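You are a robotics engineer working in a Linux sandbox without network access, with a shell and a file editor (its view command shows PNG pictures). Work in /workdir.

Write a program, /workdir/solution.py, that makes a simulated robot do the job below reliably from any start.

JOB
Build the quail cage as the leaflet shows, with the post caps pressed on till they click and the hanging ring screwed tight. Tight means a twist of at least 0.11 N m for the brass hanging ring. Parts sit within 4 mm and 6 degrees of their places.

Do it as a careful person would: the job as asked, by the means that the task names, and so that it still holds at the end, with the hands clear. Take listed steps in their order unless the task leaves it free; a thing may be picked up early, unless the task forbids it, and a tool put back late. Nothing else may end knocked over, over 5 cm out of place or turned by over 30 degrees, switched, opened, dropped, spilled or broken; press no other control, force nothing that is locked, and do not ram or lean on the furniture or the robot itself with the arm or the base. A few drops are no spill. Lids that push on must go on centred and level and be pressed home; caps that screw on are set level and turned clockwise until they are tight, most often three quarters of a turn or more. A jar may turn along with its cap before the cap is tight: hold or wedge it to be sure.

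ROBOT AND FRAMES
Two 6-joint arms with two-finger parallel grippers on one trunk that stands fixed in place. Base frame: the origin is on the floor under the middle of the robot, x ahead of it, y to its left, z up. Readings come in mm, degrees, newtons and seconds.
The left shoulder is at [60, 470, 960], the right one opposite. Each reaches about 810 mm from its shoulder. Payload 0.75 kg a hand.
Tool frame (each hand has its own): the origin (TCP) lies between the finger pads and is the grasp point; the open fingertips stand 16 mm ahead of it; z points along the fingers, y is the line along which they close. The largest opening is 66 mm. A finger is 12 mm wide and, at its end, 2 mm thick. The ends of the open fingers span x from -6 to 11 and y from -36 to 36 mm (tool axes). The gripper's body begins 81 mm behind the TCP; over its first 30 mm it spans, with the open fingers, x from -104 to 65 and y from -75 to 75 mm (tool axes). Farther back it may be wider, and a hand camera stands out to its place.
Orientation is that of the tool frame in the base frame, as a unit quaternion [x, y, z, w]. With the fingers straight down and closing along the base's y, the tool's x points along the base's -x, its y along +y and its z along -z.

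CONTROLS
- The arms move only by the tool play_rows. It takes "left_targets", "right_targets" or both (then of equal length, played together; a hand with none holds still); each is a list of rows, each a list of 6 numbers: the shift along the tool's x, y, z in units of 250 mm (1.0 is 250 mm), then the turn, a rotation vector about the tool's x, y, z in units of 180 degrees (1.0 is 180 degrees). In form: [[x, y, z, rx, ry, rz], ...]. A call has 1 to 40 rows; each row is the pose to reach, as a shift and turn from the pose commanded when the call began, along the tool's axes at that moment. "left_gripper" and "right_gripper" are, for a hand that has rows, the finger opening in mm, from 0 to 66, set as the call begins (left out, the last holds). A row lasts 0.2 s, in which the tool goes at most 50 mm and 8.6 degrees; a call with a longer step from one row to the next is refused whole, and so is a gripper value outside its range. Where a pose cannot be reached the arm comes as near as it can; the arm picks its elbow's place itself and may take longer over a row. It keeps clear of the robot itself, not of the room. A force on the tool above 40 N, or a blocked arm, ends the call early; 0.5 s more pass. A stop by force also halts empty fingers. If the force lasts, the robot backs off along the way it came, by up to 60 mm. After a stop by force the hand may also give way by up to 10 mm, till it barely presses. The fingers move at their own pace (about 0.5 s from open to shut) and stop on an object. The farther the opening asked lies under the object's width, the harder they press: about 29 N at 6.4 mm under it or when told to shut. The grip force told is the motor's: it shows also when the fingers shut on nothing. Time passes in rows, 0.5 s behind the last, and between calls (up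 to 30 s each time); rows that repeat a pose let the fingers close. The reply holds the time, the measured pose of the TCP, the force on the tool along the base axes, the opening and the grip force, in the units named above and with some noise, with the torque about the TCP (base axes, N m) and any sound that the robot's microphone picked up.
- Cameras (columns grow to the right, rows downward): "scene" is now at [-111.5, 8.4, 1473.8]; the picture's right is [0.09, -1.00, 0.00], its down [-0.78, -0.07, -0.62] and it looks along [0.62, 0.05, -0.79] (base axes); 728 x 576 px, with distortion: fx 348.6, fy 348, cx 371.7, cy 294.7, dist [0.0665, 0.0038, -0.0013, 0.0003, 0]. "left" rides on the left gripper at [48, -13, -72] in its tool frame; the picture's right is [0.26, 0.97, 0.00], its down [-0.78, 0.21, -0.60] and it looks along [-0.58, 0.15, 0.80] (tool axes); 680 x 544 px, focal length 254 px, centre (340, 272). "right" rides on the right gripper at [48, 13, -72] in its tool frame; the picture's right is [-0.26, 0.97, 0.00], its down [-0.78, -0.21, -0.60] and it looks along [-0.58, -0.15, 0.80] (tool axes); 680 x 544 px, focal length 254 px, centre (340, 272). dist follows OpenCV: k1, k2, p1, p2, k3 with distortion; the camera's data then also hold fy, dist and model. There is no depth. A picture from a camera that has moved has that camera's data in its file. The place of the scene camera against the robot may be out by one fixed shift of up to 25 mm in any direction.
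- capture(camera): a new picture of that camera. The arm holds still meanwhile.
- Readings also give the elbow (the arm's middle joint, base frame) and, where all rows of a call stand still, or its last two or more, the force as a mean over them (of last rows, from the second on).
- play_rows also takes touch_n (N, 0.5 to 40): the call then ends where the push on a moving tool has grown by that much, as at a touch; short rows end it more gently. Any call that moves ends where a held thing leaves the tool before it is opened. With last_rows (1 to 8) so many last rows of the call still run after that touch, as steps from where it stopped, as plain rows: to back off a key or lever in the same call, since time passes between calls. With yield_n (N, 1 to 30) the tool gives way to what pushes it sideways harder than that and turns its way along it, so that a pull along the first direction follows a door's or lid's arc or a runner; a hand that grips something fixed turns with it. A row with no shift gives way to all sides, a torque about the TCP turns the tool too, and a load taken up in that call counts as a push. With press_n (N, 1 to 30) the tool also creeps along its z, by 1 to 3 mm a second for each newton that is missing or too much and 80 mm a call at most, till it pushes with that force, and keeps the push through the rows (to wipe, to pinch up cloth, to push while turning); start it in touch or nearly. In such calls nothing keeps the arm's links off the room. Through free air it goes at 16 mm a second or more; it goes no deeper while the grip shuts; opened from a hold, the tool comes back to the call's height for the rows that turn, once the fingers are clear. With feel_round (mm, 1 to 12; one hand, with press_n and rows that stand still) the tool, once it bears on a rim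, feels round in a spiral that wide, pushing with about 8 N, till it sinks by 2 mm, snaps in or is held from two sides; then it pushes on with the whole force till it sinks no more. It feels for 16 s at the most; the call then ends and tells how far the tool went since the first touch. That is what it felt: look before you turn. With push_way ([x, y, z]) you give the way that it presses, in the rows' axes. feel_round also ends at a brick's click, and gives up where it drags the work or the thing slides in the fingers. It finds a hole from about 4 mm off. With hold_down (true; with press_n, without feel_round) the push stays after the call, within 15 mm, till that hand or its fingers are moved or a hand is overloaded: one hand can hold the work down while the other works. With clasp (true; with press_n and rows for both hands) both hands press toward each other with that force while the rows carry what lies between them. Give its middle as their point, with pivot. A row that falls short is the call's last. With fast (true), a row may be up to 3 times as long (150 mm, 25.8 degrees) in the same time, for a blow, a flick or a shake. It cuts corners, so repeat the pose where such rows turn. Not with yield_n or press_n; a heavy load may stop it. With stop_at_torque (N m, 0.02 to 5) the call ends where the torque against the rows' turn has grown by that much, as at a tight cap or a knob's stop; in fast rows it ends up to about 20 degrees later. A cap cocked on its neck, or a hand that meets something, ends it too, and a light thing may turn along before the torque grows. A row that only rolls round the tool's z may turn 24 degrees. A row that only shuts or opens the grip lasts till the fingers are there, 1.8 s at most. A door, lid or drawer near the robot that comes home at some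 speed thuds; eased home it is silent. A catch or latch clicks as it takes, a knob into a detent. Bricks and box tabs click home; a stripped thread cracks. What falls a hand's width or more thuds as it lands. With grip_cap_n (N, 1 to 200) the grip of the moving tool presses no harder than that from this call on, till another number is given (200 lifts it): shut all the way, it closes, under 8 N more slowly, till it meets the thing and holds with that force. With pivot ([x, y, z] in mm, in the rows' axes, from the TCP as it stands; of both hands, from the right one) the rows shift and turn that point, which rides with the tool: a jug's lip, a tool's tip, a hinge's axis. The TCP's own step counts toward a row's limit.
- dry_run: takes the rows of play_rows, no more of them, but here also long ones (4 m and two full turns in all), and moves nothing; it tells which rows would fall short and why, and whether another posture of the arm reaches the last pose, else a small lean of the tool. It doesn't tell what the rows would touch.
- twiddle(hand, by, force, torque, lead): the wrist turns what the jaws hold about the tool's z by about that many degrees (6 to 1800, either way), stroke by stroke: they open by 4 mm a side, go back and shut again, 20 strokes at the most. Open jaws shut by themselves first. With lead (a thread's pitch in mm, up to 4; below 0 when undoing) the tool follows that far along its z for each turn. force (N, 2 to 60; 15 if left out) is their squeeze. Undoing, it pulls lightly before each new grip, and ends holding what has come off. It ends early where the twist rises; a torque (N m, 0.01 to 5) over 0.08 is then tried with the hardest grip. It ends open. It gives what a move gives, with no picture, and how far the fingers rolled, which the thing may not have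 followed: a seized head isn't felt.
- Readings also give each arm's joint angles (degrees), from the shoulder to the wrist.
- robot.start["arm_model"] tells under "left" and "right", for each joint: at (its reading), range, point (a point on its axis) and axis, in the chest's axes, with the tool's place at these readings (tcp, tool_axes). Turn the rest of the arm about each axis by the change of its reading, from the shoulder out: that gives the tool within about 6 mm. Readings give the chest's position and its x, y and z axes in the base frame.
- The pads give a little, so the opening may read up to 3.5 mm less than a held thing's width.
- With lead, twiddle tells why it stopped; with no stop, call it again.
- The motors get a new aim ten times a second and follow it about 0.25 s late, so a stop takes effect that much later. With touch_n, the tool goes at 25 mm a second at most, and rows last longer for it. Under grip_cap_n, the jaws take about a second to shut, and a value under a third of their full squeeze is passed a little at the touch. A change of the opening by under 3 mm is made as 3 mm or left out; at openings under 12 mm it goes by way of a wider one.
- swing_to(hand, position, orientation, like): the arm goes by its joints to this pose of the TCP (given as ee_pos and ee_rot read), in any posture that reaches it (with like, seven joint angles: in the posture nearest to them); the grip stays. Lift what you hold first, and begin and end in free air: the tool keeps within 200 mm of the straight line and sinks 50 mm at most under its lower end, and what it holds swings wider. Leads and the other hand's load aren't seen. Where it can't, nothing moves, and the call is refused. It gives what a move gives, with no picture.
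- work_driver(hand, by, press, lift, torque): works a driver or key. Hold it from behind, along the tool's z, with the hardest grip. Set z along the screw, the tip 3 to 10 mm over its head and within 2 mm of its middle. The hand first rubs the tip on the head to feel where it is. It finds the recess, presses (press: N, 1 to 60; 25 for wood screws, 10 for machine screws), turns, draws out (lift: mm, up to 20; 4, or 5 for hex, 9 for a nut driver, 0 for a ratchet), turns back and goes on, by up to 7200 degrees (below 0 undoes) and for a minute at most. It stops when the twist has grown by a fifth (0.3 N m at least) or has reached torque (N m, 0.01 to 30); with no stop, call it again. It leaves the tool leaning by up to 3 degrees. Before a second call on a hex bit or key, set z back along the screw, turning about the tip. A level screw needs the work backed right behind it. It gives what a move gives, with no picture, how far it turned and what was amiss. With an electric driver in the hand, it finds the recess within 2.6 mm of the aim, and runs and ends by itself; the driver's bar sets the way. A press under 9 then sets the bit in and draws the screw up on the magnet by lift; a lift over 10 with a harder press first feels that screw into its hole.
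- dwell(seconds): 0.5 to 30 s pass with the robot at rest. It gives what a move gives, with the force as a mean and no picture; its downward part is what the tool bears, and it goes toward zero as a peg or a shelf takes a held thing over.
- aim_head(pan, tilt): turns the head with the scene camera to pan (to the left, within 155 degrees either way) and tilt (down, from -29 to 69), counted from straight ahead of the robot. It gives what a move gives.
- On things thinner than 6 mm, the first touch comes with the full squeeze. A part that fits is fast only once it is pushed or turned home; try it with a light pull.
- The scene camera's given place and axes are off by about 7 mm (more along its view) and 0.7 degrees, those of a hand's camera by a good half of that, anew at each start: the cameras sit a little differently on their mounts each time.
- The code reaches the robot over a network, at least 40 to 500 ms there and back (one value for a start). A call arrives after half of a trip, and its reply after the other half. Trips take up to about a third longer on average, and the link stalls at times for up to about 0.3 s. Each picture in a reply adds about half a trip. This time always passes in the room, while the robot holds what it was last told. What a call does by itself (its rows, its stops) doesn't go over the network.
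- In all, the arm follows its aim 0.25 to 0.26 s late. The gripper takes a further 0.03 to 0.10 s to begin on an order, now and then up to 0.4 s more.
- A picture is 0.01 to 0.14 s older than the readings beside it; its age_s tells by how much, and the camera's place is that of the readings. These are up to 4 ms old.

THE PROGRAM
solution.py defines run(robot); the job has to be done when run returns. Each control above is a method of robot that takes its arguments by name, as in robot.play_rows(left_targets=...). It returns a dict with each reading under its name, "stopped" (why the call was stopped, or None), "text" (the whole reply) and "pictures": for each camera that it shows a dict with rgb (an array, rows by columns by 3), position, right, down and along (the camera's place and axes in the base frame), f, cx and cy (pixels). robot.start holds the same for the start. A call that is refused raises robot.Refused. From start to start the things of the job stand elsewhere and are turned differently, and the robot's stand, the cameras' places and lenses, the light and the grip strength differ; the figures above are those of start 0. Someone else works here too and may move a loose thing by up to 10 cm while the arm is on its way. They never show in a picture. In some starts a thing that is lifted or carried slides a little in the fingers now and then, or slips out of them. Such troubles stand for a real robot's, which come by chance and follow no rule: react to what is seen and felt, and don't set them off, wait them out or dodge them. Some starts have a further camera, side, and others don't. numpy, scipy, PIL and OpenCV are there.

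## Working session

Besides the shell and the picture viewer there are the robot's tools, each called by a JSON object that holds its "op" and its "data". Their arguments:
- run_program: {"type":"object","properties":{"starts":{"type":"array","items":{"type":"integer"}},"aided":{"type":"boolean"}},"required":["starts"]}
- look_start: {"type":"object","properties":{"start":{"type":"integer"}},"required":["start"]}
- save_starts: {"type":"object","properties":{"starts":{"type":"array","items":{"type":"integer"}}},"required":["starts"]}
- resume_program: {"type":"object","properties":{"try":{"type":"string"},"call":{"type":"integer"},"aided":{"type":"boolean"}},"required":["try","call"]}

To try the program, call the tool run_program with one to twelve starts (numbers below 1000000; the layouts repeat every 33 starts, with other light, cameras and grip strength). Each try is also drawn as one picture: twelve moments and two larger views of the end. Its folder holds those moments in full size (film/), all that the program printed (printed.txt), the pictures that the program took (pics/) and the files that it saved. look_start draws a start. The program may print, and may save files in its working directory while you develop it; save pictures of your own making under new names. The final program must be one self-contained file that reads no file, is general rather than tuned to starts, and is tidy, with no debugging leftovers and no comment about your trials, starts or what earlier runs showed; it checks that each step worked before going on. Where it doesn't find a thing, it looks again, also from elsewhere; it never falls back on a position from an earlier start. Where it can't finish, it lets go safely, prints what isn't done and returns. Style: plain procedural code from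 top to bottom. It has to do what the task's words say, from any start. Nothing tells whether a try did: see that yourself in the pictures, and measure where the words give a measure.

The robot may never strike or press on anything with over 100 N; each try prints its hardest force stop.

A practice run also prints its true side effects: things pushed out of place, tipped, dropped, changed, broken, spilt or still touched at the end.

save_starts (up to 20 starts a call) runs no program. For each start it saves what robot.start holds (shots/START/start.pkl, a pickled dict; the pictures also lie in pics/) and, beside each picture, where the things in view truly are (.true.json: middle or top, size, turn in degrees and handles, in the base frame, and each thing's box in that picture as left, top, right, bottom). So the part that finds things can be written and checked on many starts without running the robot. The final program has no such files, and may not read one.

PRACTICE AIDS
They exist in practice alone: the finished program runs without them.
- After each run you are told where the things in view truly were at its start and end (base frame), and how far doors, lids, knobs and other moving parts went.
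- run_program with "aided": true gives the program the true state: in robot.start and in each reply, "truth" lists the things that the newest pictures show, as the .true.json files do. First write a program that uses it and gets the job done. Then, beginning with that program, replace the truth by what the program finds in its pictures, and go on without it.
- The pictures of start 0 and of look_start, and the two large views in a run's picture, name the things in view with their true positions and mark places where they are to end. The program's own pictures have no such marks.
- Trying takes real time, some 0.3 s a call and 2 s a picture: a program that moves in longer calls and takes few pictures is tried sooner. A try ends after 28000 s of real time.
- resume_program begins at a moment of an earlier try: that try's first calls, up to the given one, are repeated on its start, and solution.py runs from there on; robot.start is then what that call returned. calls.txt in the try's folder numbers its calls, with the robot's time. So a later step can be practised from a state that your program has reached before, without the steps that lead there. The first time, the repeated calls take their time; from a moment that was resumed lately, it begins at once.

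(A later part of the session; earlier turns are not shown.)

{"op": "run_program", "data": {"starts": [26,15,3,7,2,4,6,8,10,13,14,16], "aided": true}}

```text
start 26: the program ran to its end; ended at 1976 s after 1157 calls; force stops 1, the hardest at 40 N; side effects: qafas cap on the floor; qafas eye is still touched; picture: runs/023_start26/film.png
truly, at the start (base frame, mm): cage floor middle [537.0, 64.0, 748.0], turned -10.0 degrees; yellow seed cup middle [350.0, -9.0, 749.0], turned 80.0 degrees; blue grit cup middle [665.0, 231.0, 749.0], turned 126.0 degrees; white sand dish middle [310.0, 245.0, 749.0], turned -5.0 degrees; grooved corner post middle [395.0, -90.0, 828.0], turned -90.0 degrees; grooved corner post middle [460.0, -90.0, 828.0], turned -90.0 degrees; grooved corner post middle [525.0, -90.0, 828.0], turned -90.0 degrees; grooved corner post middle [590.0, -90.0, 828.0], turned -90.0 degrees; red feeding gate middle [360.0, 350.0, 762.0], turned -90.0 degrees; teal cage door middle [420.0, 350.0, 785.0], turned -90.0 degrees; barred wall panel middle [480.0, 350.0, 808.0], turned -90.0 degrees; barred wall panel middle [540.0, 350.0, 808.0], turned -90.0 degrees; barred wall panel middle [600.0, 350.0, 808.0], turned -90.0 degrees; domed cage roof middle [587.0, -317.0, 775.0], turned -127.0 degrees; brass post cap middle [352.0, 161.0, 744.0], turned -149.0 degrees; brass post cap middle [270.0, -204.0, 744.0], turned -122.0 degrees
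truly, at the end (base frame, mm): cage floor middle [339.0, 90.0, 748.0], turned 1.0 degrees; yellow seed cup middle [305.0, 50.0, 765.0], turned 85.0 degrees; blue grit cup middle [375.0, 50.0, 765.0], turned 114.0 degrees; white sand dish middle [338.0, 124.0, 765.0], turned -18.0 degrees; grooved corner post middle [392.0, 109.0, 812.0], turned -153.0 degrees; grooved corner post middle [301.0, 310.0, 744.0], turned -96.0 degrees; grooved corner post middle [558.0, 24.0, 744.0], turned 93.0 degrees; grooved corner post middle [453.0, -24.0, 749.0], turned -84.0 degrees; red feeding gate middle [356.0, -40.0, 736.0], turned -177.0 degrees; teal cage door middle [443.0, 13.0, 773.0], turned -170.0 degrees; barred wall panel middle [534.0, -2.0, 766.0], turned 1.0 degrees; barred wall panel middle [520.0, 129.0, 736.0], turned -90.0 degrees; barred wall panel middle [409.0, 299.0, 768.0], turned 178.0 degrees; domed cage roof middle [213.0, 108.0, 802.0], turned -53.0 degrees; brass post cap middle [282.0, 89.0, 834.0], turned 177.0 degrees; brass post cap middle [734.0, -230.0, 744.0], turned -65.0 degrees
[64] Trying again: the cap 1 is not where it was
[928] Trying again: the fingers missed the ring on its stud
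[1024] Trying again: the ring does not go into its place
[1063] Trying again: the fingers missed the ring on its stud
[1099] Trying again: not found: ring
[1122] Trying again: the ring is not where it was
[1154] STOPPED AS not found: ring
[1157] FINISHED

start 15: the program ran to its end; ended at 1963 s after 1124 calls; force stops 1, the hardest at 40 N; side effects: qafas panel on the floor; picture: runs/023_start15/film.png
truly, at the start (base frame, mm): cage floor middle [547.0, 87.0, 748.0], turned 141.0 degrees; yellow seed cup middle [307.0, 393.0, 749.0], turned 26.0 degrees; blue grit cup middle [507.0, 514.0, 749.0], turned -157.0 degrees; white sand dish middle [340.0, 152.0, 749.0], turned 7.0 degrees; grooved corner post middle [395.0, -90.0, 828.0], turned -90.0 degrees; grooved corner post middle [460.0, -90.0, 828.0], turned -90.0 degrees; grooved corner post middle [525.0, -90.0, 828.0], turned -90.0 degrees; grooved corner post middle [590.0, -90.0, 828.0], turned -90.0 degrees; red feeding gate middle [360.0, 350.0, 762.0], turned -90.0 degrees; teal cage door middle [420.0, 350.0, 785.0], turned -90.0 degrees; barred wall panel middle [480.0, 350.0, 808.0], turned -90.0 degrees; barred wall panel middle [540.0, 350.0, 808.0], turned -90.0 degrees; barred wall panel middle [600.0, 350.0, 808.0], turned -90.0 degrees; domed cage roof middle [542.0, -323.0, 775.0], turned 92.0 degrees; brass post cap middle [358.0, -299.0, 744.0], turned -122.0 degrees; brass post cap middle [651.0, -169.0, 744.0], turned -168.0 degrees
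truly, at the end (base frame, mm): cage floor middle [331.0, 93.0, 748.0], turned 178.0 degrees; yellow seed cup middle [368.0, 132.0, 765.0], turned -7.0 degrees; blue grit cup middle [296.0, 133.0, 765.0], turned 139.0 degrees; white sand dish middle [329.0, 59.0, 765.0], turned 5.0 degrees; grooved corner post middle [404.0, 119.0, 832.0], turned -99.0 degrees; grooved corner post middle [236.0, 152.0, 826.0], turned -10.0 degrees; grooved corner post middle [441.0, -109.0, 763.0], turned -3.0 degrees; grooved corner post middle [262.0, -122.0, 744.0], turned -43.0 degrees; red feeding gate middle [331.0, 181.0, 781.0], turned 169.0 degrees; teal cage door middle [320.0, 134.0, 831.0], turned 169.0 degrees; barred wall panel middle [381.0, 62.0, 780.0], turned -97.0 degrees; barred wall panel middle [349.0, -107.0, 752.0], turned 179.0 degrees; barred wall panel middle [379.0, 161.0, 6.0], turned -173.0 degrees; domed cage roof middle [295.0, 1.0, 851.0], turned 170.0 degrees; brass post cap middle [222.0, 88.0, 891.0], turned -154.0 degrees; brass post cap middle [651.0, -169.0, 744.0], turned -168.0 degrees
[968] Trying again: no grasp brings the cap 1 to its place
[1101] Trying again: no grasp brings the cap 1 to its place
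[1105] Trying again: the cap 1 is not where it was
[1110] Trying again: the cap 1 is not where it was
[1116] Trying again: the cap 1 is not where it was
[1121] STOPPED AS the cap 1 is not where it was
[1124] FINISHED

start 3: the program ran to its end; ended at 1765 s after 1117 calls; force stops 0; side effects: none; picture: runs/023_start3/film.png
truly, at the start (base frame, mm): cage floor middle [515.0, 16.0, 748.0], turned -82.0 degrees; yellow seed cup middle [292.0, -135.0, 749.0], turned 46.0 degrees; blue grit cup middle [336.0, 111.0, 749.0], turned -127.0 degrees; white sand dish middle [342.0, -261.0, 749.0], turned -26.0 degrees; grooved corner post middle [395.0, -190.0, 828.0], turned -90.0 degrees; grooved corner post middle [460.0, -190.0, 828.0], turned -90.0 degrees; grooved corner post middle [525.0, -190.0, 828.0], turned -90.0 degrees; grooved corner post middle [590.0, -190.0, 828.0], turned -90.0 degrees; red feeding gate middle [360.0, 250.0, 762.0], turned -90.0 degrees; teal cage door middle [420.0, 250.0, 785.0], turned -90.0 degrees; barred wall panel middle [480.0, 250.0, 808.0], turned -90.0 degrees; barred wall panel middle [540.0, 250.0, 808.0], turned -90.0 degrees; barred wall panel middle [600.0, 250.0, 808.0], turned -90.0 degrees; domed cage roof middle [627.0, -439.0, 775.0], turned 48.0 degrees; brass post cap middle [442.0, -515.0, 744.0], turned 164.0 degrees; brass post cap middle [308.0, -57.0, 744.0], turned -90.0 degrees
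truly, at the end (base frame, mm): cage floor middle [344.0, 49.0, 748.0], turned -89.0 degrees; yellow seed cup middle [304.0, 84.0, 765.0], turned 138.0 degrees; blue grit cup middle [305.0, 13.0, 765.0], turned -127.0 degrees; white sand dish middle [377.0, 50.0, 765.0], turned -84.0 degrees; grooved corner post middle [432.0, 136.0, 839.0], turned -89.0 degrees; grooved corner post middle [257.0, 132.0, 839.0], turned 0.0 degrees; grooved corner post middle [437.0, -34.0, 839.0], turned -89.0 degrees; grooved corner post middle [254.0, -42.0, 840.0], turned -89.0 degrees; red feeding gate middle [360.0, 249.0, 762.0], turned -90.0 degrees; teal cage door middle [420.0, 250.0, 785.0], turned -90.0 degrees; barred wall panel middle [353.0, -37.0, 840.0], turned 2.0 degrees; barred wall panel middle [434.0, 52.0, 833.0], turned -88.0 degrees; barred wall panel middle [342.0, 133.0, 832.0], turned 1.0 degrees; domed cage roof middle [627.0, -439.0, 775.0], turned 48.0 degrees; brass post cap middle [442.0, -515.0, 744.0], turned 164.0 degrees; brass post cap middle [584.0, 412.0, 744.0], turned 14.0 degrees
[43] Trying again: the ring is not where it was
[169] Trying again: the yellow is not where it was
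[583] Trying again: the gate does not go into its place
[676] Trying again: the gate does not go into its place
[787] Trying again: the gate does not go into its place
[882] Trying again: the gate does not go into its place
[996] Trying again: the gate does not go into its place
[1094] STOPPED AS the gate does not go into its place
[1117] FINISHED

start 7: the program ran to its end; ended at 724 s after 435 calls; force stops 11, the hardest at 58 N; side effects: none; picture: runs/023_start7/film.png
truly, at the start (base frame, mm): cage floor middle [613.0, 96.0, 748.0], turned 109.0 degrees; yellow seed cup middle [355.0, 68.0, 749.0], turned 24.0 degrees; blue grit cup middle [377.0, 490.0, 749.0], turned 118.0 degrees; white sand dish middle [348.0, -128.0, 749.0], turned -36.0 degrees; grooved corner post middle [445.0, -90.0, 828.0], turned -90.0 degrees; grooved corner post middle [510.0, -90.0, 828.0], turned -90.0 degrees; grooved corner post middle [575.0, -90.0, 828.0], turned -90.0 degrees; grooved corner post middle [640.0, -90.0, 828.0], turned -90.0 degrees; red feeding gate middle [410.0, 350.0, 762.0], turned -90.0 degrees; teal cage door middle [470.0, 350.0, 785.0], turned -90.0 degrees; barred wall panel middle [530.0, 350.0, 808.0], turned -90.0 degrees; barred wall panel middle [590.0, 350.0, 808.0], turned -90.0 degrees; barred wall panel middle [650.0, 350.0, 808.0], turned -90.0 degrees; domed cage roof middle [715.0, -297.0, 775.0], turned 107.0 degrees; brass post cap middle [408.0, 143.0, 744.0], turned -9.0 degrees; brass post cap middle [556.0, -219.0, 744.0], turned -58.0 degrees
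truly, at the end (base frame, mm): cage floor middle [390.0, 97.0, 748.0], turned 90.0 degrees; yellow seed cup middle [431.0, 60.0, 765.0], turned 43.0 degrees; blue grit cup middle [429.0, 132.0, 765.0], turned 76.0 degrees; white sand dish middle [357.0, 96.0, 765.0], turned 54.0 degrees; grooved corner post middle [474.0, 182.0, 839.0], turned -90.0 degrees; grooved corner post middle [304.0, 181.0, 839.0], turned 1.0 degrees; grooved corner post middle [476.0, 12.0, 839.0], turned 0.0 degrees; grooved corner post middle [305.0, 11.0, 839.0], turned -90.0 degrees; red feeding gate middle [410.0, 350.0, 762.0], turned -90.0 degrees; teal cage door middle [470.0, 350.0, 785.0], turned -90.0 degrees; barred wall panel middle [390.0, 12.0, 832.0], turned -180.0 degrees; barred wall panel middle [590.0, 350.0, 808.0], turned -90.0 degrees; barred wall panel middle [650.0, 402.0, 808.0], turned -89.0 degrees; domed cage roof middle [715.0, -297.0, 775.0], turned 107.0 degrees; brass post cap middle [427.0, 553.0, 744.0], turned 139.0 degrees; brass post cap middle [556.0, -219.0, 744.0], turned -58.0 degrees
[191] Trying again: the yellow is not where it was
[401] Trying again: the left arm was stopped: stopped in row 6 (left hand): the force on the tool passed its limit at 45 N (the readings are from after the stop); the commanded pose is now the measured one
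[405] Trying again: the left arm was stopped: stopped in row 5 (left hand): the force on the tool passed its limit at 58 N (the readings are from after the stop); the commanded pose is now the measured one
[411] Trying again: the left arm was stopped: stopped in row 3 (left hand): the force on the tool passed its limit at 40 N (the readings are from after the stop); the commanded pose is now the measured one
[415] Trying again: the left arm was stopped: stopped in row 4 (left hand): the force on the tool passed its limit at 40 N (the readings are from after the stop); the commanded pose is now the measured one
[421] Trying again: the left arm was stopped: stopped in row 3 (left hand): the force on the tool passed its limit at 40 N (the readings are from after the stop); the commanded pose is now the measured one
[425] STOPPED AS the left arm was stopped: stopped in row 4 (left hand): the force on the tool passed its limit at 40 N (the readings are from after the stop); the commanded pose is now the measured one
[435] FINISHED

start 2: the program ran to its end; ended at 586 s after 315 calls; force stops 0; side effects: none; picture: runs/023_start2/film.png
truly, at the start (base frame, mm): cage floor middle [562.0, 17.0, 748.0], turned 88.0 degrees; yellow seed cup middle [388.0, 94.0, 749.0], turned -115.0 degrees; blue grit cup middle [307.0, -64.0, 749.0], turned -83.0 degrees; white sand dish middle [377.0, 7.0, 749.0], turned 174.0 degrees; grooved corner post middle [395.0, -190.0, 828.0], turned -90.0 degrees; grooved corner post middle [460.0, -190.0, 828.0], turned -90.0 degrees; grooved corner post middle [525.0, -190.0, 828.0], turned -90.0 degrees; grooved corner post middle [590.0, -190.0, 828.0], turned -90.0 degrees; red feeding gate middle [360.0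, 250.0, 762.0], turned -90.0 degrees; teal cage door middle [420.0, 250.0, 785.0], turned -90.0 degrees; barred wall panel middle [480.0, 250.0, 808.0], turned -90.0 degrees; barred wall panel middle [540.0, 250.0, 808.0], turned -90.0 degrees; barred wall panel middle [600.0, 250.0, 808.0], turned -90.0 degrees; domed cage roof middle [519.0, -356.0, 775.0], turned 171.0 degrees; brass post cap middle [496.0, -126.0, 744.0], turned -37.0 degrees; brass post cap middle [347.0, -126.0, 744.0], turned 32.0 degrees
truly, at the end (base frame, mm): 
[268] Trying again: the right arm was stopped: stopped in row 11 (right hand): the held thing left the tool; the commanded pose is now the measured one
[282] Trying again: the blue is not where it was
[309] Trying again: not found: blue
[313] Trying again: no grasp brings the blue to its place
[313] Trying again: no grasp brings the blue to its place
[313] STOPPED AS no grasp brings the blue to its place
[315] FINISHED

start 4: the program ran to its end; ended at 2248 s after 1156 calls; force stops 1, the hardest at 48 N; side effects: none; picture: runs/023_start4/film.png
truly, at the start (base frame, mm): cage floor middle [507.0, 117.0, 748.0], turned 9.0 degrees; yellow seed cup middle [425.0, -190.0, 749.0], turned 155.0 degrees; blue grit cup middle [318.0, 162.0, 749.0], turned -50.0 degrees; white sand dish middle [297.0, -76.0, 749.0], turned 43.0 degrees; grooved corner post middle [395.0, -90.0, 828.0], turned -90.0 degrees; grooved corner post middle [460.0, -90.0, 828.0], turned -90.0 degrees; grooved corner post middle [525.0, -90.0, 828.0], turned -90.0 degrees; grooved corner post middle [590.0, -90.0, 828.0], turned -90.0 degrees; red feeding gate middle [360.0, 350.0, 762.0], turned -90.0 degrees; teal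 cage door middle [420.0, 350.0, 785.0], turned -90.0 degrees; barred wall panel middle [480.0, 350.0, 808.0], turned -90.0 degrees; barred wall panel middle [540.0, 350.0, 808.0], turned -90.0 degrees; barred wall panel middle [600.0, 350.0, 808.0], turned -90.0 degrees; domed cage roof middle [635.0, -317.0, 775.0], turned 161.0 degrees; brass post cap middle [233.0, 44.0, 744.0], turned -5.0 degrees; brass post cap middle [298.0, 84.0, 744.0], turned 80.0 degrees
truly, at the end (base frame, mm): cage floor middle [334.0, 67.0, 748.0], turned -13.0 degrees; yellow seed cup middle [289.0, 37.0, 765.0], turned 111.0 degrees; blue grit cup middle [361.0, 20.0, 765.0], turned -65.0 degrees; white sand dish middle [342.0, 102.0, 765.0], turned 87.0 degrees; grooved corner post middle [491.0, 140.0, 750.0], turned -20.0 degrees; grooved corner post middle [316.0, 206.0, 774.0], turned -3.0 degrees; grooved corner post middle [399.0, -35.0, 839.0], turned -13.0 degrees; grooved corner post middle [505.0, 26.0, 760.0], turned -107.0 degrees; red feeding gate middle [340.0, -123.0, 746.0], turned -96.0 degrees; teal cage door middle [339.0, -15.0, 783.0], turned 55.0 degrees; barred wall panel middle [582.0, 93.0, 749.0], turned -108.0 degrees; barred wall panel middle [514.0, 51.0, 736.0], turned -100.0 degrees; barred wall panel middle [424.0, 190.0, 768.0], turned 155.0 degrees; domed cage roof middle [349.0, 116.0, 827.0], turned 115.0 degrees; brass post cap middle [480.0, 299.0, 744.0], turned -94.0 degrees; brass post cap middle [355.0, 299.0, 744.0], turned 97.0 degrees
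[913] Trying again: the fingers missed the ring on its stud
[1024] Trying again: the ring does not go into its place
[1060] Trying again: the fingers missed the ring on its stud
[1093] Trying again: not found: ring
[1122] Trying again: not found: ring
[1153] STOPPED AS not found: ring
[1156] FINISHED

start 6: the program ran to its end; ended at 1498 s after 949 calls; force stops 1, the hardest at 40 N; side effects: none; picture: runs/023_start6/film.png
truly, at the start (base frame, mm): cage floor middle [555.0, 104.0, 748.0], turned -42.0 degrees; yellow seed cup middle [293.0, -192.0, 749.0], turned 74.0 degrees; blue grit cup middle [349.0, 186.0, 749.0], turned -172.0 degrees; white sand dish middle [360.0, 62.0, 749.0], turned -178.0 degrees; grooved corner post middle [395.0, -90.0, 828.0], turned -90.0 degrees; grooved corner post middle [460.0, -90.0, 828.0], turned -90.0 degrees; grooved corner post middle [525.0, -90.0, 828.0], turned -90.0 degrees; grooved corner post middle [590.0, -90.0, 828.0], turned -90.0 degrees; red feeding gate middle [360.0, 350.0, 762.0], turned -90.0 degrees; teal cage door middle [420.0, 350.0, 785.0], turned -90.0 degrees; barred wall panel middle [480.0, 350.0, 808.0], turned -90.0 degrees; barred wall panel middle [540.0, 350.0, 808.0], turned -90.0 degrees; barred wall panel middle [600.0, 350.0, 808.0], turned -90.0 degrees; domed cage roof middle [447.0, -352.0, 775.0], turned -171.0 degrees; brass post cap middle [636.0, -244.0, 744.0], turned -45.0 degrees; brass post cap middle [295.0, -107.0, 744.0], turned 78.0 degrees
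truly, at the end (base frame, mm): cage floor middle [333.0, 90.0, 748.0], turned 2.0 degrees; yellow seed cup middle [298.0, 49.0, 765.0], turned 90.0 degrees; white sand dish middle [332.0, 124.0, 765.0], turned -170.0 degrees; grooved corner post middle [244.0, 172.0, 839.0], turned 2.0 degrees; grooved corner post middle [252.0, 2.0, 838.0], turned -88.0 degrees; barred wall panel middle [248.0, 87.0, 832.0], turned -88.0 degrees; barred wall panel middle [329.0, 176.0, 832.0], turned -178.0 degrees; domed cage roof middle [333.0, 90.0, 945.0], turned -87.0 degrees; brass post cap middle [252.0, 2.0, 929.0], turned -46.0 degrees; brass post cap middle [414.0, 179.0, 929.0], turned 29.0 degrees; brass post cap middle [422.0, 9.0, 929.0], turned -90.0 degrees; brass post cap middle [244.0, 172.0, 929.0], turned -132.0 degrees; brass hanging ring middle [333.0, 90.0, 1000.0], turned 62.0 degrees
[177] Trying again: the left arm was stopped: stopped in row 7 (left hand): the held thing left the tool; the commanded pose is now the measured one
[291] Trying again: the post 1 cannot be brought to its place
[292] Trying again: the post 1 cannot be brought to its place
[949] FINISHED

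start 8: the program ran to its end; ended at 1555 s after 976 calls; force stops 0; side effects: none; picture: runs/023_start8/film.png
truly, at the start (base frame, mm): cage floor middle [587.0, 157.0, 748.0], turned 24.0 degrees; yellow seed cup middle [342.0, 380.0, 749.0], turned -122.0 degrees; blue grit cup middle [392.0, 176.0, 749.0], turned 151.0 degrees; white sand dish middle [385.0, 98.0, 749.0], turned 10.0 degrees; grooved corner post middle [445.0, -40.0, 828.0], turned -90.0 degrees; grooved corner post middle [510.0, -40.0, 828.0], turned -90.0 degrees; grooved corner post middle [575.0, -40.0, 828.0], turned -90.0 degrees; grooved corner post middle [640.0, -40.0, 828.0], turned -90.0 degrees; red feeding gate middle [410.0, 400.0, 762.0], turned -90.0 degrees; teal cage door middle [470.0, 400.0, 785.0], turned -90.0 degrees; barred wall panel middle [530.0, 400.0, 808.0], turned -90.0 degrees; barred wall panel middle [590.0, 400.0, 808.0], turned -90.0 degrees; barred wall panel middle [650.0, 400.0, 808.0], turned -90.0 degrees; domed cage roof middle [581.0, -268.0, 775.0], turned -136.0 degrees; brass post cap middle [324.0, -149.0, 744.0], turned -106.0 degrees; brass post cap middle [388.0, -114.0, 744.0], turned 17.0 degrees
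truly, at the end (base frame, mm): cage floor middle [389.0, 106.0, 748.0], turned 0.0 degrees; yellow seed cup middle [352.0, 67.0, 765.0], turned -150.0 degrees; white sand dish middle [390.0, 141.0, 765.0], turned 11.0 degrees; grooved corner post middle [304.0, 191.0, 839.0], turned -91.0 degrees; grooved corner post middle [303.0, 21.0, 839.0], turned -91.0 degrees; barred wall panel middle [304.0, 106.0, 832.0], turned -90.0 degrees; domed cage roof middle [389.0, 105.0, 945.0], turned -90.0 degrees; brass post cap middle [303.0, 21.0, 929.0], turned -45.0 degrees; brass post cap middle [474.0, 190.0, 929.0], turned 90.0 degrees; brass post cap middle [474.0, 20.0, 929.0], turned -91.0 degrees; brass post cap middle [304.0, 191.0, 929.0], turned -117.0 degrees; brass hanging ring middle [389.0, 105.0, 1000.0], turned -89.0 degrees
[190] Trying again: the yellow is not where it was
[976] FINISHED

start 10: the program ran to its end; ended at 2115 s after 1233 calls; force stops 1, the hardest at 54 N; side effects: qafas post on the floor; picture: runs/023_start10/film.png
truly, at the start (base frame, mm): cage floor middle [598.0, 154.0, 748.0], turned -21.0 degrees; yellow seed cup middle [371.0, 215.0, 749.0], turned 89.0 degrees; blue grit cup middle [369.0, 25.0, 749.0], turned 157.0 degrees; white sand dish middle [307.0, 119.0, 749.0], turned -29.0 degrees; grooved corner post middle [445.0, -40.0, 828.0], turned -90.0 degrees; grooved corner post middle [510.0, -40.0, 828.0], turned -90.0 degrees; grooved corner post middle [575.0, -40.0, 828.0], turned -90.0 degrees; grooved corner post middle [640.0, -40.0, 828.0], turned -90.0 degrees; red feeding gate middle [410.0, 400.0, 762.0], turned -90.0 degrees; teal cage door middle [470.0, 400.0, 785.0],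 turned -90.0 degrees; barred wall panel middle [530.0, 400.0, 808.0], turned -90.0 degrees; barred wall panel middle [590.0, 400.0, 808.0], turned -90.0 degrees; barred wall panel middle [650.0, 400.0, 808.0], turned -90.0 degrees; domed cage roof middle [714.0, -214.0, 775.0], turned -50.0 degrees; brass post cap middle [402.0, -117.0, 744.0], turned -69.0 degrees; brass post cap middle [456.0, -203.0, 744.0], turned -82.0 degrees
truly, at the end (base frame, mm): cage floor middle [385.0, 107.0, 748.0], turned 0.0 degrees; grooved corner post middle [529.0, 385.0, 744.0], turned -179.0 degrees; grooved corner post middle [615.0, 20.0, 744.0], turned -106.0 degrees; grooved corner post middle [605.0, 156.0, 748.0], turned -16.0 degrees; red feeding gate middle [426.0, 13.0, 766.0], turned 175.0 degrees; teal cage door middle [494.0, 97.0, 784.0], turned 163.0 degrees; barred wall panel middle [474.0, 244.0, 775.0], turned 8.0 degrees; barred wall panel middle [668.0, 112.0, 736.0], turned -108.0 degrees; barred wall panel middle [509.0, 226.0, 761.0], turned 153.0 degrees; domed cage roof middle [394.0, 110.0, 827.0], turned -1.0 degrees; brass post cap middle [412.0, 399.0, 743.0], turned -132.0 degrees; brass post cap middle [640.0, 369.0, 743.0], turned -155.0 degrees; brass post cap middle [853.0, 600.0, 744.0], turned -69.0 degrees; brass hanging ring middle [391.0, 113.0, 882.0], turned 92.0 degrees
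[1003] Trying again: the fingers missed the ring on its stud
[1107] Trying again: the ring does not go into its place
[1129] Trying again: the fingers missed the ring on its stud
[1166] Trying again: not found: ring
[1197] Trying again: not found: ring
[1230] STOPPED AS not found: ring
[1233] FINISHED

start 13: the program ran to its end; ended at 1699 s after 1006 calls; force stops 0; side effects: none; picture: runs/023_start13/film.png
truly, at the start (base frame, mm): cage floor middle [559.0, 28.0, 748.0], turned -123.0 degrees; yellow seed cup middle [286.0, 60.0, 749.0], turned -38.0 degrees; blue grit cup middle [341.0, 148.0, 749.0], turned -71.0 degrees; white sand dish middle [356.0, -46.0, 749.0], turned 54.0 degrees; grooved corner post middle [395.0, -140.0, 828.0], turned -90.0 degrees; grooved corner post middle [460.0, -140.0, 828.0], turned -90.0 degrees; grooved corner post middle [525.0, -140.0, 828.0], turned -90.0 degrees; grooved corner post middle [590.0, -140.0, 828.0], turned -90.0 degrees; red feeding gate middle [360.0, 300.0, 762.0], turned -90.0 degrees; teal cage door middle [420.0, 300.0, 785.0], turned -90.0 degrees; barred wall panel middle [480.0, 300.0, 808.0], turned -90.0 degrees; barred wall panel middle [540.0, 300.0, 808.0], turned -90.0 degrees; barred wall panel middle [600.0, 300.0, 808.0], turned -90.0 degrees; domed cage roof middle [562.0, -341.0, 775.0], turned -88.0 degrees; brass post cap middle [326.0, -357.0, 744.0], turned 16.0 degrees; brass post cap middle [302.0, -168.0, 744.0], turned 47.0 degrees
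truly, at the end (base frame, mm): cage floor middle [341.0, 89.0, 748.0], turned -89.0 degrees; yellow seed cup middle [301.0, 126.0, 765.0], turned -4.0 degrees; blue grit cup middle [301.0, 54.0, 765.0], turned -86.0 degrees; grooved corner post middle [255.0, 174.0, 839.0], turned 0.0 degrees; grooved corner post middle [257.0, 3.0, 838.0], turned -89.0 degrees; red feeding gate middle [256.0, 89.0, 786.0], turned -89.0 degrees; teal cage door middle [256.0, 89.0, 855.0], turned 91.0 degrees; barred wall panel middle [341.0, 175.0, 832.0], turned -179.0 degrees; domed cage roof middle [341.0, 89.0, 945.0], turned 1.0 degrees; brass post cap middle [255.0, 174.0, 929.0], turned -107.0 degrees; brass post cap middle [425.0, 175.0, 929.0], turned 104.0 degrees; brass post cap middle [427.0, 5.0, 929.0], turned -73.0 degrees; brass post cap middle [257.0, 3.0, 929.0], turned -45.0 degrees; brass hanging ring middle [341.0, 89.0, 1000.0], turned -118.0 degrees
[728] Trying again: the right arm does not reach far enough
[1006] FINISHED

start 14: the program ran to its end; ended at 1747 s after 899 calls; force stops 0; side effects: none; picture: runs/023_start14/film.png
truly, at the start (base frame, mm): cage floor middle [507.0, 10.0, 748.0], turned -159.0 degrees; yellow seed cup middle [289.0, 74.0, 749.0], turned 106.0 degrees; blue grit cup middle [304.0, 251.0, 749.0], turned 173.0 degrees; white sand dish middle [320.0, -46.0, 749.0], turned -20.0 degrees; grooved corner post middle [395.0, -190.0, 828.0], turned -90.0 degrees; grooved corner post middle [460.0, -190.0, 828.0], turned -90.0 degrees; grooved corner post middle [525.0, -190.0, 828.0], turned -90.0 degrees; grooved corner post middle [590.0, -190.0, 828.0], turned -90.0 degrees; red feeding gate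 middle [360.0, 250.0, 762.0], turned -90.0 degrees; teal cage door middle [420.0, 250.0, 785.0], turned -90.0 degrees; barred wall panel middle [480.0, 250.0, 808.0], turned -90.0 degrees; barred wall panel middle [540.0, 250.0, 808.0], turned -90.0 degrees; barred wall panel middle [600.0, 250.0, 808.0], turned -90.0 degrees; domed cage roof middle [524.0, -441.0, 775.0], turned 114.0 degrees; brass post cap middle [314.0, -313.0, 744.0], turned -123.0 degrees; brass post cap middle [340.0, -456.0, 744.0], turned 94.0 degrees
truly, at the end (base frame, mm): cage floor middle [340.0, 53.0, 748.0], turned -179.0 degrees; blue grit cup middle [303.0, 93.0, 765.0], turned 163.0 degrees; white sand dish middle [340.0, 19.0, 765.0], turned -20.0 degrees; grooved corner post middle [253.0, 137.0, 838.0], turned 1.0 degrees; grooved corner post middle [256.0, -33.0, 838.0], turned -89.0 degrees; barred wall panel middle [255.0, 53.0, 832.0], turned -89.0 degrees; domed cage roof middle [339.0, 54.0, 945.0], turned 91.0 degrees; brass post cap middle [256.0, -33.0, 929.0], turned -63.0 degrees; brass post cap middle [253.0, 137.0, 929.0], turned -146.0 degrees; brass post cap middle [424.0, 140.0, 929.0], turned 106.0 degrees; brass post cap middle [426.0, -30.0, 929.0], turned -94.0 degrees; brass hanging ring middle [339.0, 54.0, 1000.0], turned 75.0 degrees
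[899] FINISHED

start 16: the program ran to its end; ended at 1631 s after 1020 calls; force stops 0; side effects: none; picture: runs/023_start16/film.png
truly, at the start (base frame, mm): cage floor middle [544.0, -16.0, 748.0], turned 5.0 degrees; yellow seed cup middle [375.0, 71.0, 749.0], turned -20.0 degrees; blue grit cup middle [305.0, 21.0, 749.0], turned 4.0 degrees; white sand dish middle [296.0, -78.0, 749.0], turned -102.0 degrees; grooved corner post middle [395.0, -190.0, 828.0], turned -90.0 degrees; grooved corner post middle [460.0, -190.0, 828.0], turned -90.0 degrees; grooved corner post middle [525.0, -190.0, 828.0], turned -90.0 degrees; grooved corner post middle [590.0, -190.0, 828.0], turned -90.0 degrees; red feeding gate middle [360.0, 250.0, 762.0], turned -90.0 degrees; teal cage door middle [420.0, 250.0, 785.0], turned -90.0 degrees; barred wall panel middle [480.0, 250.0, 808.0], turned -90.0 degrees; barred wall panel middle [540.0, 250.0, 808.0], turned -90.0 degrees; barred wall panel middle [600.0, 250.0, 808.0], turned -90.0 degrees; domed cage roof middle [602.0, -423.0, 775.0], turned -166.0 degrees; brass post cap middle [369.0, -282.0, 744.0], turned 51.0 degrees; brass post cap middle [337.0, -450.0, 744.0], turned 178.0 degrees
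truly, at the end (base frame, mm): cage floor middle [337.0, 51.0, 748.0], turned -90.0 degrees; yellow seed cup middle [296.0, 88.0, 765.0], turned -34.0 degrees; blue grit cup middle [296.0, 15.0, 765.0], turned 6.0 degrees; grooved corner post middle [252.0, 137.0, 839.0], turned 0.0 degrees; grooved corner post middle [251.0, -33.0, 839.0], turned -90.0 degrees; red feeding gate middle [252.0, 52.0, 786.0], turned 90.0 degrees; teal cage door middle [251.0, 53.0, 855.0], turned 90.0 degrees; domed cage roof middle [337.0, 51.0, 945.0], turned -90.0 degrees; brass post cap middle [251.0, -33.0, 929.0], turned -76.0 degrees; brass post cap middle [252.0, 137.0, 929.0], turned -149.0 degrees; brass post cap middle [422.0, 136.0, 929.0], turned 33.0 degrees; brass post cap middle [421.0, -34.0, 929.0], turned -75.0 degrees; brass hanging ring middle [337.0, 51.0, 1000.0], turned 76.0 degrees
[1020] FINISHED
```

```bash
cd /workdir; for L in $(seq 0 32); do echo $L $(cut -c1-90 /tmp/fk/$L.out | tail -2 | tr '\n' ' '); done | grep -v "^[0-9]* \[[0-9]*\] FINISHED *$"; python3 dev/lg.py 023_start26 895 945 m | cut -c1-190
```

```text
1 [386] STOPPED AS no grasp brings the wall 0 to its place [388] FINISHED
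6 [242] END StopIteration()
14 [251] END StopIteration()
22 [249] END StopIteration()
31 [263] END StopIteration()
895 l [336.8 93.8 998.9] err [-0.3 -0.3 1.4 -0.1 0. -0.] F [-0.4, 0.3, -6.3] 
896 fingers 0 22.6 28.0
897 pressed 4 [-0.4 -0.3 1.7 -0.2 -0. -0.] [4.4, -4.8, 11.3] 22.6 clicks 0
898 roll (np.float64(69.4), 5) {'stop_at_torque': 0.17} True q5 -69 [-0.9 -0.7 -0.7] [0.01, 0.09, 0.06] [-1.8, 1.8, 6.2]
898 stroke (1,) 185 False tips over knob 8.0
899 fingers 52 51.6 0.1
900 roll (np.float64(-110.8), 8) {} True q5 111 [-0.1 1. -2.7] [-0.23, -0.17, -0.03] [-5.5, 6.6, -1.3]
901 l [336.8 93.8 998.9] err [-0.4 -0.1 0.5 -0.2 0.1 0.] F [9.5, -13.5, 1.6] c
902 fingers 0 22.6 27.7
903 pressed 4 [-0.2 0.1 0.6 -0.2 0.1 0.1] [-4.3, 4.2, 4.8] 22.6 clicks 0
904 roll (np.float64(74.4), 5) {'stop_at_torque': 0.17} True q5 -74 [-0.9 -0.9 -0.7] [0.15, 0.08, 0.08] [-1.5, 0.2, 6.2]
904 stroke (1,) 185 False tips over knob 6.9
905 fingers 52 51.6 0.1
906 roll (np.float64(-105.9), 8) {} True q5 106 [0.5 0.8 -3.1] [0.23, 0.27, 0.01] [2.7, -3.1, 4.5]
907 l [336.9 93.7 998.9] err [0.1 -0.3 -1.9 0.1 0.3 -0.] F [0.3, 0.1, -6.8] c
908 l [336.9 93.7 998.9] err [0.2 -0.5 1.1 -0.3 -0. -0.2] F [11.5, -15.4, 3.9] 
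909 l [336.9 93.7 998.9] err [0. 0.1 0.4 -0. -0.2 -0.1] F [2.6, -2.5, 4.8] 
910 fingers 0 22.6 28.2
911 pressed 4 [-0.1 0.5 -0.3 0.2 -0. -0.1] [5.7, -6.3, 14.2] 22.6 clicks 0
912 roll (np.float64(79.1), 5) {'stop_at_torque': 0.17} True q5 -79 [-1.6 -1.3 -0.6] [0.17, 0.09, 0.05] [0.1, -2.4, 8.7]
912 stroke (1,) 185 False tips over knob 6.0
913 fingers 52 51.6 0.2
914 roll (np.float64(-100.9), 8) {} True q5 101 [-0.3 0.6 -4.6] [-0.22, -0.09, -0.03] [-0.2, 2.0, 0.2]
915 l [336.9 93.7 998.9] err [-0.2 -0.2 -2. 0.3 0.2 0.3] F [-0.5, 1.0, -8.0] c
916 l [336.9 93.7 998.9] err [-0.3 0.7 0.3 0.1 0. -0.2] F [3.4, -6.1, -2.3] 
917 l [336.9 93.7 998.9] err [0.2 0.7 0.6 -0.1 0. 0.1] F [-6.3, 7.6, -1.1] 
918 l [336.9 93.7 998.9] err [0.8 0.1 -0.9 -0. 0.1 0.1] F [-9.0, 13.1, -4.5] 
919 fingers 0 22.6 28.4
920 pressed 4 [0.2 -1. -1.1 0.2 0.1 0.1] [3.4, -3.5, 12.0] 22.6 clicks 0
921 STOPPED play_rows stopped in row 38 (left hand): the torque grew by the amount asked; the commanded pose is now the measured one
921 roll (np.float64(84.3), 5) {'stop_at_torque': 0.17} False q5 -78 [-1.3 -0.2 -1.3] [0.02, 0.11, -0.18] [1.7, -0.8, 2.3]
921 stroke (1,) 179 True tips over knob 4.6
922 fingers 52 52.4 0.1
923 roll (np.float64(-102.3), 8) {} True q5 103 [0.3 -0.1 -0.1] [0.36, 0.14, -0.02] [2.8, -3.1, 1.6]
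924 l [336.9 93.7 998.9] err [-0.6 -0.2 8.6 -0.9 -0.6 0.7] F [0.1, 0.0, -6.8] c
925 l [336.9 93.7 998.9] err [-0.4 0.5 9.1 -1. -0.3 0.8] F [-5.8, 5.2, -0.2] 
926 l [336.9 93.7 998.9] err [-1.6 0.3 8.7 -0.9 -0.1 0.8] F [-4.4, 7.6, -0.5] 
927 l [336.9 93.7 998.9] err [-0.3 -0.8 8.4 -1.2 -0.4 0.6] F [-2.6, 3.8, -0.8] 
928 fingers 0 6.2 28.0
928 PRINT Trying again: the fingers missed the ring on its stud
929 MOVED red feeding gate [341.0, 5.0, 786.0] -179.0 [333.0, 2.0, 786.0] 174.0
929 MOVED teal cage door [341.0, 5.0, 855.0] -180.0 [333.0, 3.0, 855.0] 174.0
929 MOVED domed cage roof [340.0, 89.0, 945.0] 0.0 [341.0, 88.0, 962.0] -7.0
929 l [336.2 93. 1035.8] err [0.8 -0.8 -7.4 0.7 0.5 -0.8] F [-5.1, 7.7, -13.3] c
930 anchor left [0.01 0.54 -0.01 -0.09 0.07 0.]
931 try slid ring [-0.4 -0.8 -0.9 0.3 -0.4 -0.1]
931 l ring=57 ring:[0.5 0.1 -3.6 0.6 -0.1 -0.2]
932 l [337. 95.5 1017.] err [-0.5 -2.2 5.2 -1.1 -0.5 -0.6] F [3.2, -5.4, 12.8] 
934 try slid floor [1. 0.6 0.1 -0.1 0. -0.2]
934 try slid floor [-5.6 -3. 0.1 -0.1 0. -7.4]
934 try slid floor [-5.5 -2.9 0.1 -0.1 0. -7.4]
934 try slid ring [0.1 0.1 -0.1 0.6 -0.7 0.2]
934 try slid ring [1.3 4.7 -11.1 20.4 -5.9 0.1]
934 rl p3=25 roof=16 f=79 ring=76 | F[-0.3 4.1] post 0[-11.1 10.9 -14.2]t1/1.3 post 1[-12.7 -10.8 -12.1]t1/0.4 post 2[ 8.6 11.4 -14.5]t1/0.4 post 3[ 6.9 -8.8 -11.7]t1/0.5 roof[ -2.7 0.8 -12.
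937 r [233.6 46.8 994.8] err [-1.2 0.2 2.8 0.4 -0.6 0.3] F [-0.1, -10.6, 4.3] 
939 try slid floor [0.1 0.1 0. 0. 0. -0.1]
939 try slid floor [-6.6 -3.3 0. 0. 0. -7.]
939 try slid floor [-6.4 -3.1 0. 0. 0. -7.1]
939 try slid ring [0.1 0. -0.2 0.1 -0. 0.1]
939 rl p1=67 p3=30 roof=21 ring=76 p 1:[0.9 0.2 -0.1 -0.4 0.3 -2.2] ring:[0.7 5.5 -9.3 1.9 0.1 -0.2] | F[0.3 4. ] post 0[ -9.8 9.5 -14.2]t1/1.3 post 1[-11. -9.9 -12.2]t1/0.2 post 2[ 8.2 11. 
941 r [430.8 -35.4 1065.4] err [1.2 0.1 -3.6 -0.1 -0. 0.1] F [-14.2, -9.1, -1.5] 
943 try slid floor [-0.8 0.2 0.1 0. 0. -0.7]
943 try slid floor [-4. 0.4 0.1 0. 0. -6.8]
943 try slid floor [-2.7 16.1 0.1 0. 0. -6.7]
943 try slid ring [-0. 0.6 -1.6 -1.8 0.4 -0.2]
943 try slid ring [-0.1 0.2 -1.6 -3.7 0.9 -0.2]
943 rl p2=35 roof=19 ring=58 p 2:[-1.9 -0.9 0. -0. 0. -0.7] p 3:[-1.9 1.3 0. 0. 0. -0.7] ring:[1.4 0.9 -5.7 -1.5 0.5 -0.2] | F[-0.6 4.2] post 0[ -8.7 8.4 -14.2]t1/1.3 post 1[ -9.8 -9.1 -12.2
944 l [337.1 92.5 1020.5] err [-0.2 0.1 -4.5 0.6 0.6 -0.] F [-11.8, 14.1, -10.4] 
```

```bash
cd /workdir && for s in 4 10 6 8 13 14 16; do echo == $s; grep "stroke\|missed the ring" runs/023_start$s/log.txt | sed 's/ [0-9]*s\] stroke//; s/tips over knob//' | cut -c1-60 | tr '\n' ';'; echo; grep "fingers 0" runs/023_start$s/log.txt | tail -9 | awk '{printf "%s%s ",$1,$5}'; echo; done
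```

```text
== 4
[872 (1,) 184 False  8.9;[881 (1,) 185 False  7.0;[890 (1,) 184 False  6.1;[898 (1,) 184 False  6.3;[906 (1,) 185 False  6.6;[913 1642s] PRINT Trying again: the fingers missed the ring ;[1060 1966s] PRINT Trying again: the fingers missed the ring;
[81532.9 [84221.4 [87022.8 [87922.8 [88822.8 [89622.8 [90422.8 [9135.0 [10600.0 
== 10
[956 (1,) 184 False  6.6;[964 (1,) 185 False  6.7;[973 (1,) 185 False  6.8;[981 (1,) 185 False  5.1;[990 (1,) 185 False  4.0;[996 (1,) 167 True  8.4;[1003 1635s] PRINT Trying again: the fingers missed the ring;[1129 1849s] PRINT Trying again: the fingers missed the ring;
[92721.9 [95422.8 [96222.8 [97122.8 [97922.8 [98822.5 [99422.5 [10037.5 [11290.0 
== 6
[896 (1,) 185 False  7.6;[905 (1,) 184 False  6.0;[912 (1,) 184 False  6.9;[920 (1,) 185 False  5.0;[928 (1,) 184 False  5.8;[937 (1,) 177 True  5.7;[943 (1,) 4 True  7.9;
[84732.8 [87021.3 [89422.7 [90322.7 [91022.7 [91822.7 [92622.7 [93522.7 [94122.4 
== 8
[923 (1,) 185 False  7.3;[930 (1,) 185 False  7.2;[939 (1,) 185 False  8.2;[946 (1,) 185 False  6.6;[954 (1,) 185 False  5.9;[961 (1,) 168 True  6.5;[970 (1,) 4 True  7.0;
[87732.8 [89921.8 [92122.7 [92822.7 [93722.7 [94422.7 [95222.6 [95922.6 [96822.2 
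== 13
[949 (1,) 185 False  7.2;[958 (1,) 185 False  9.6;[964 (1,) 185 False  6.8;[973 (1,) 185 False  4.5;[981 (1,) 184 False  5.8;[990 (1,) 175 True  5.9;[999 (1,) 8 True  7.8;
[89432.8 [91622.9 [94722.6 [95622.6 [96222.6 [97122.6 [97922.6 [98822.6 [99722.3 
== 14
[846 (1,) 185 False  4.0;[854 (1,) 185 False  6.8;[863 (1,) 184 False  8.3;[869 (1,) 185 False  6.0;[878 (1,) 185 False  6.4;[884 (1,) 169 True  7.6;[893 (1,) 2 True  7.1;
[79932.7 [82221.2 [84421.2 [85222.7 [86122.7 [86722.7 [87622.6 [88222.6 [89122.3 
== 16
[964 (1,) 184 False  6.9;[973 (1,) 185 False  6.4;[979 (1,) 185 False  6.3;[987 (1,) 185 False  5.8;[996 (1,) 185 False  6.2;[1005 (1,) 161 True  5.5;[1014 (1,) 6 True  7.6;
[90632.8 [93121.2 [96222.7 [97122.7 [97722.7 [98522.7 [99422.7 [100322.7 [101222.3 
```

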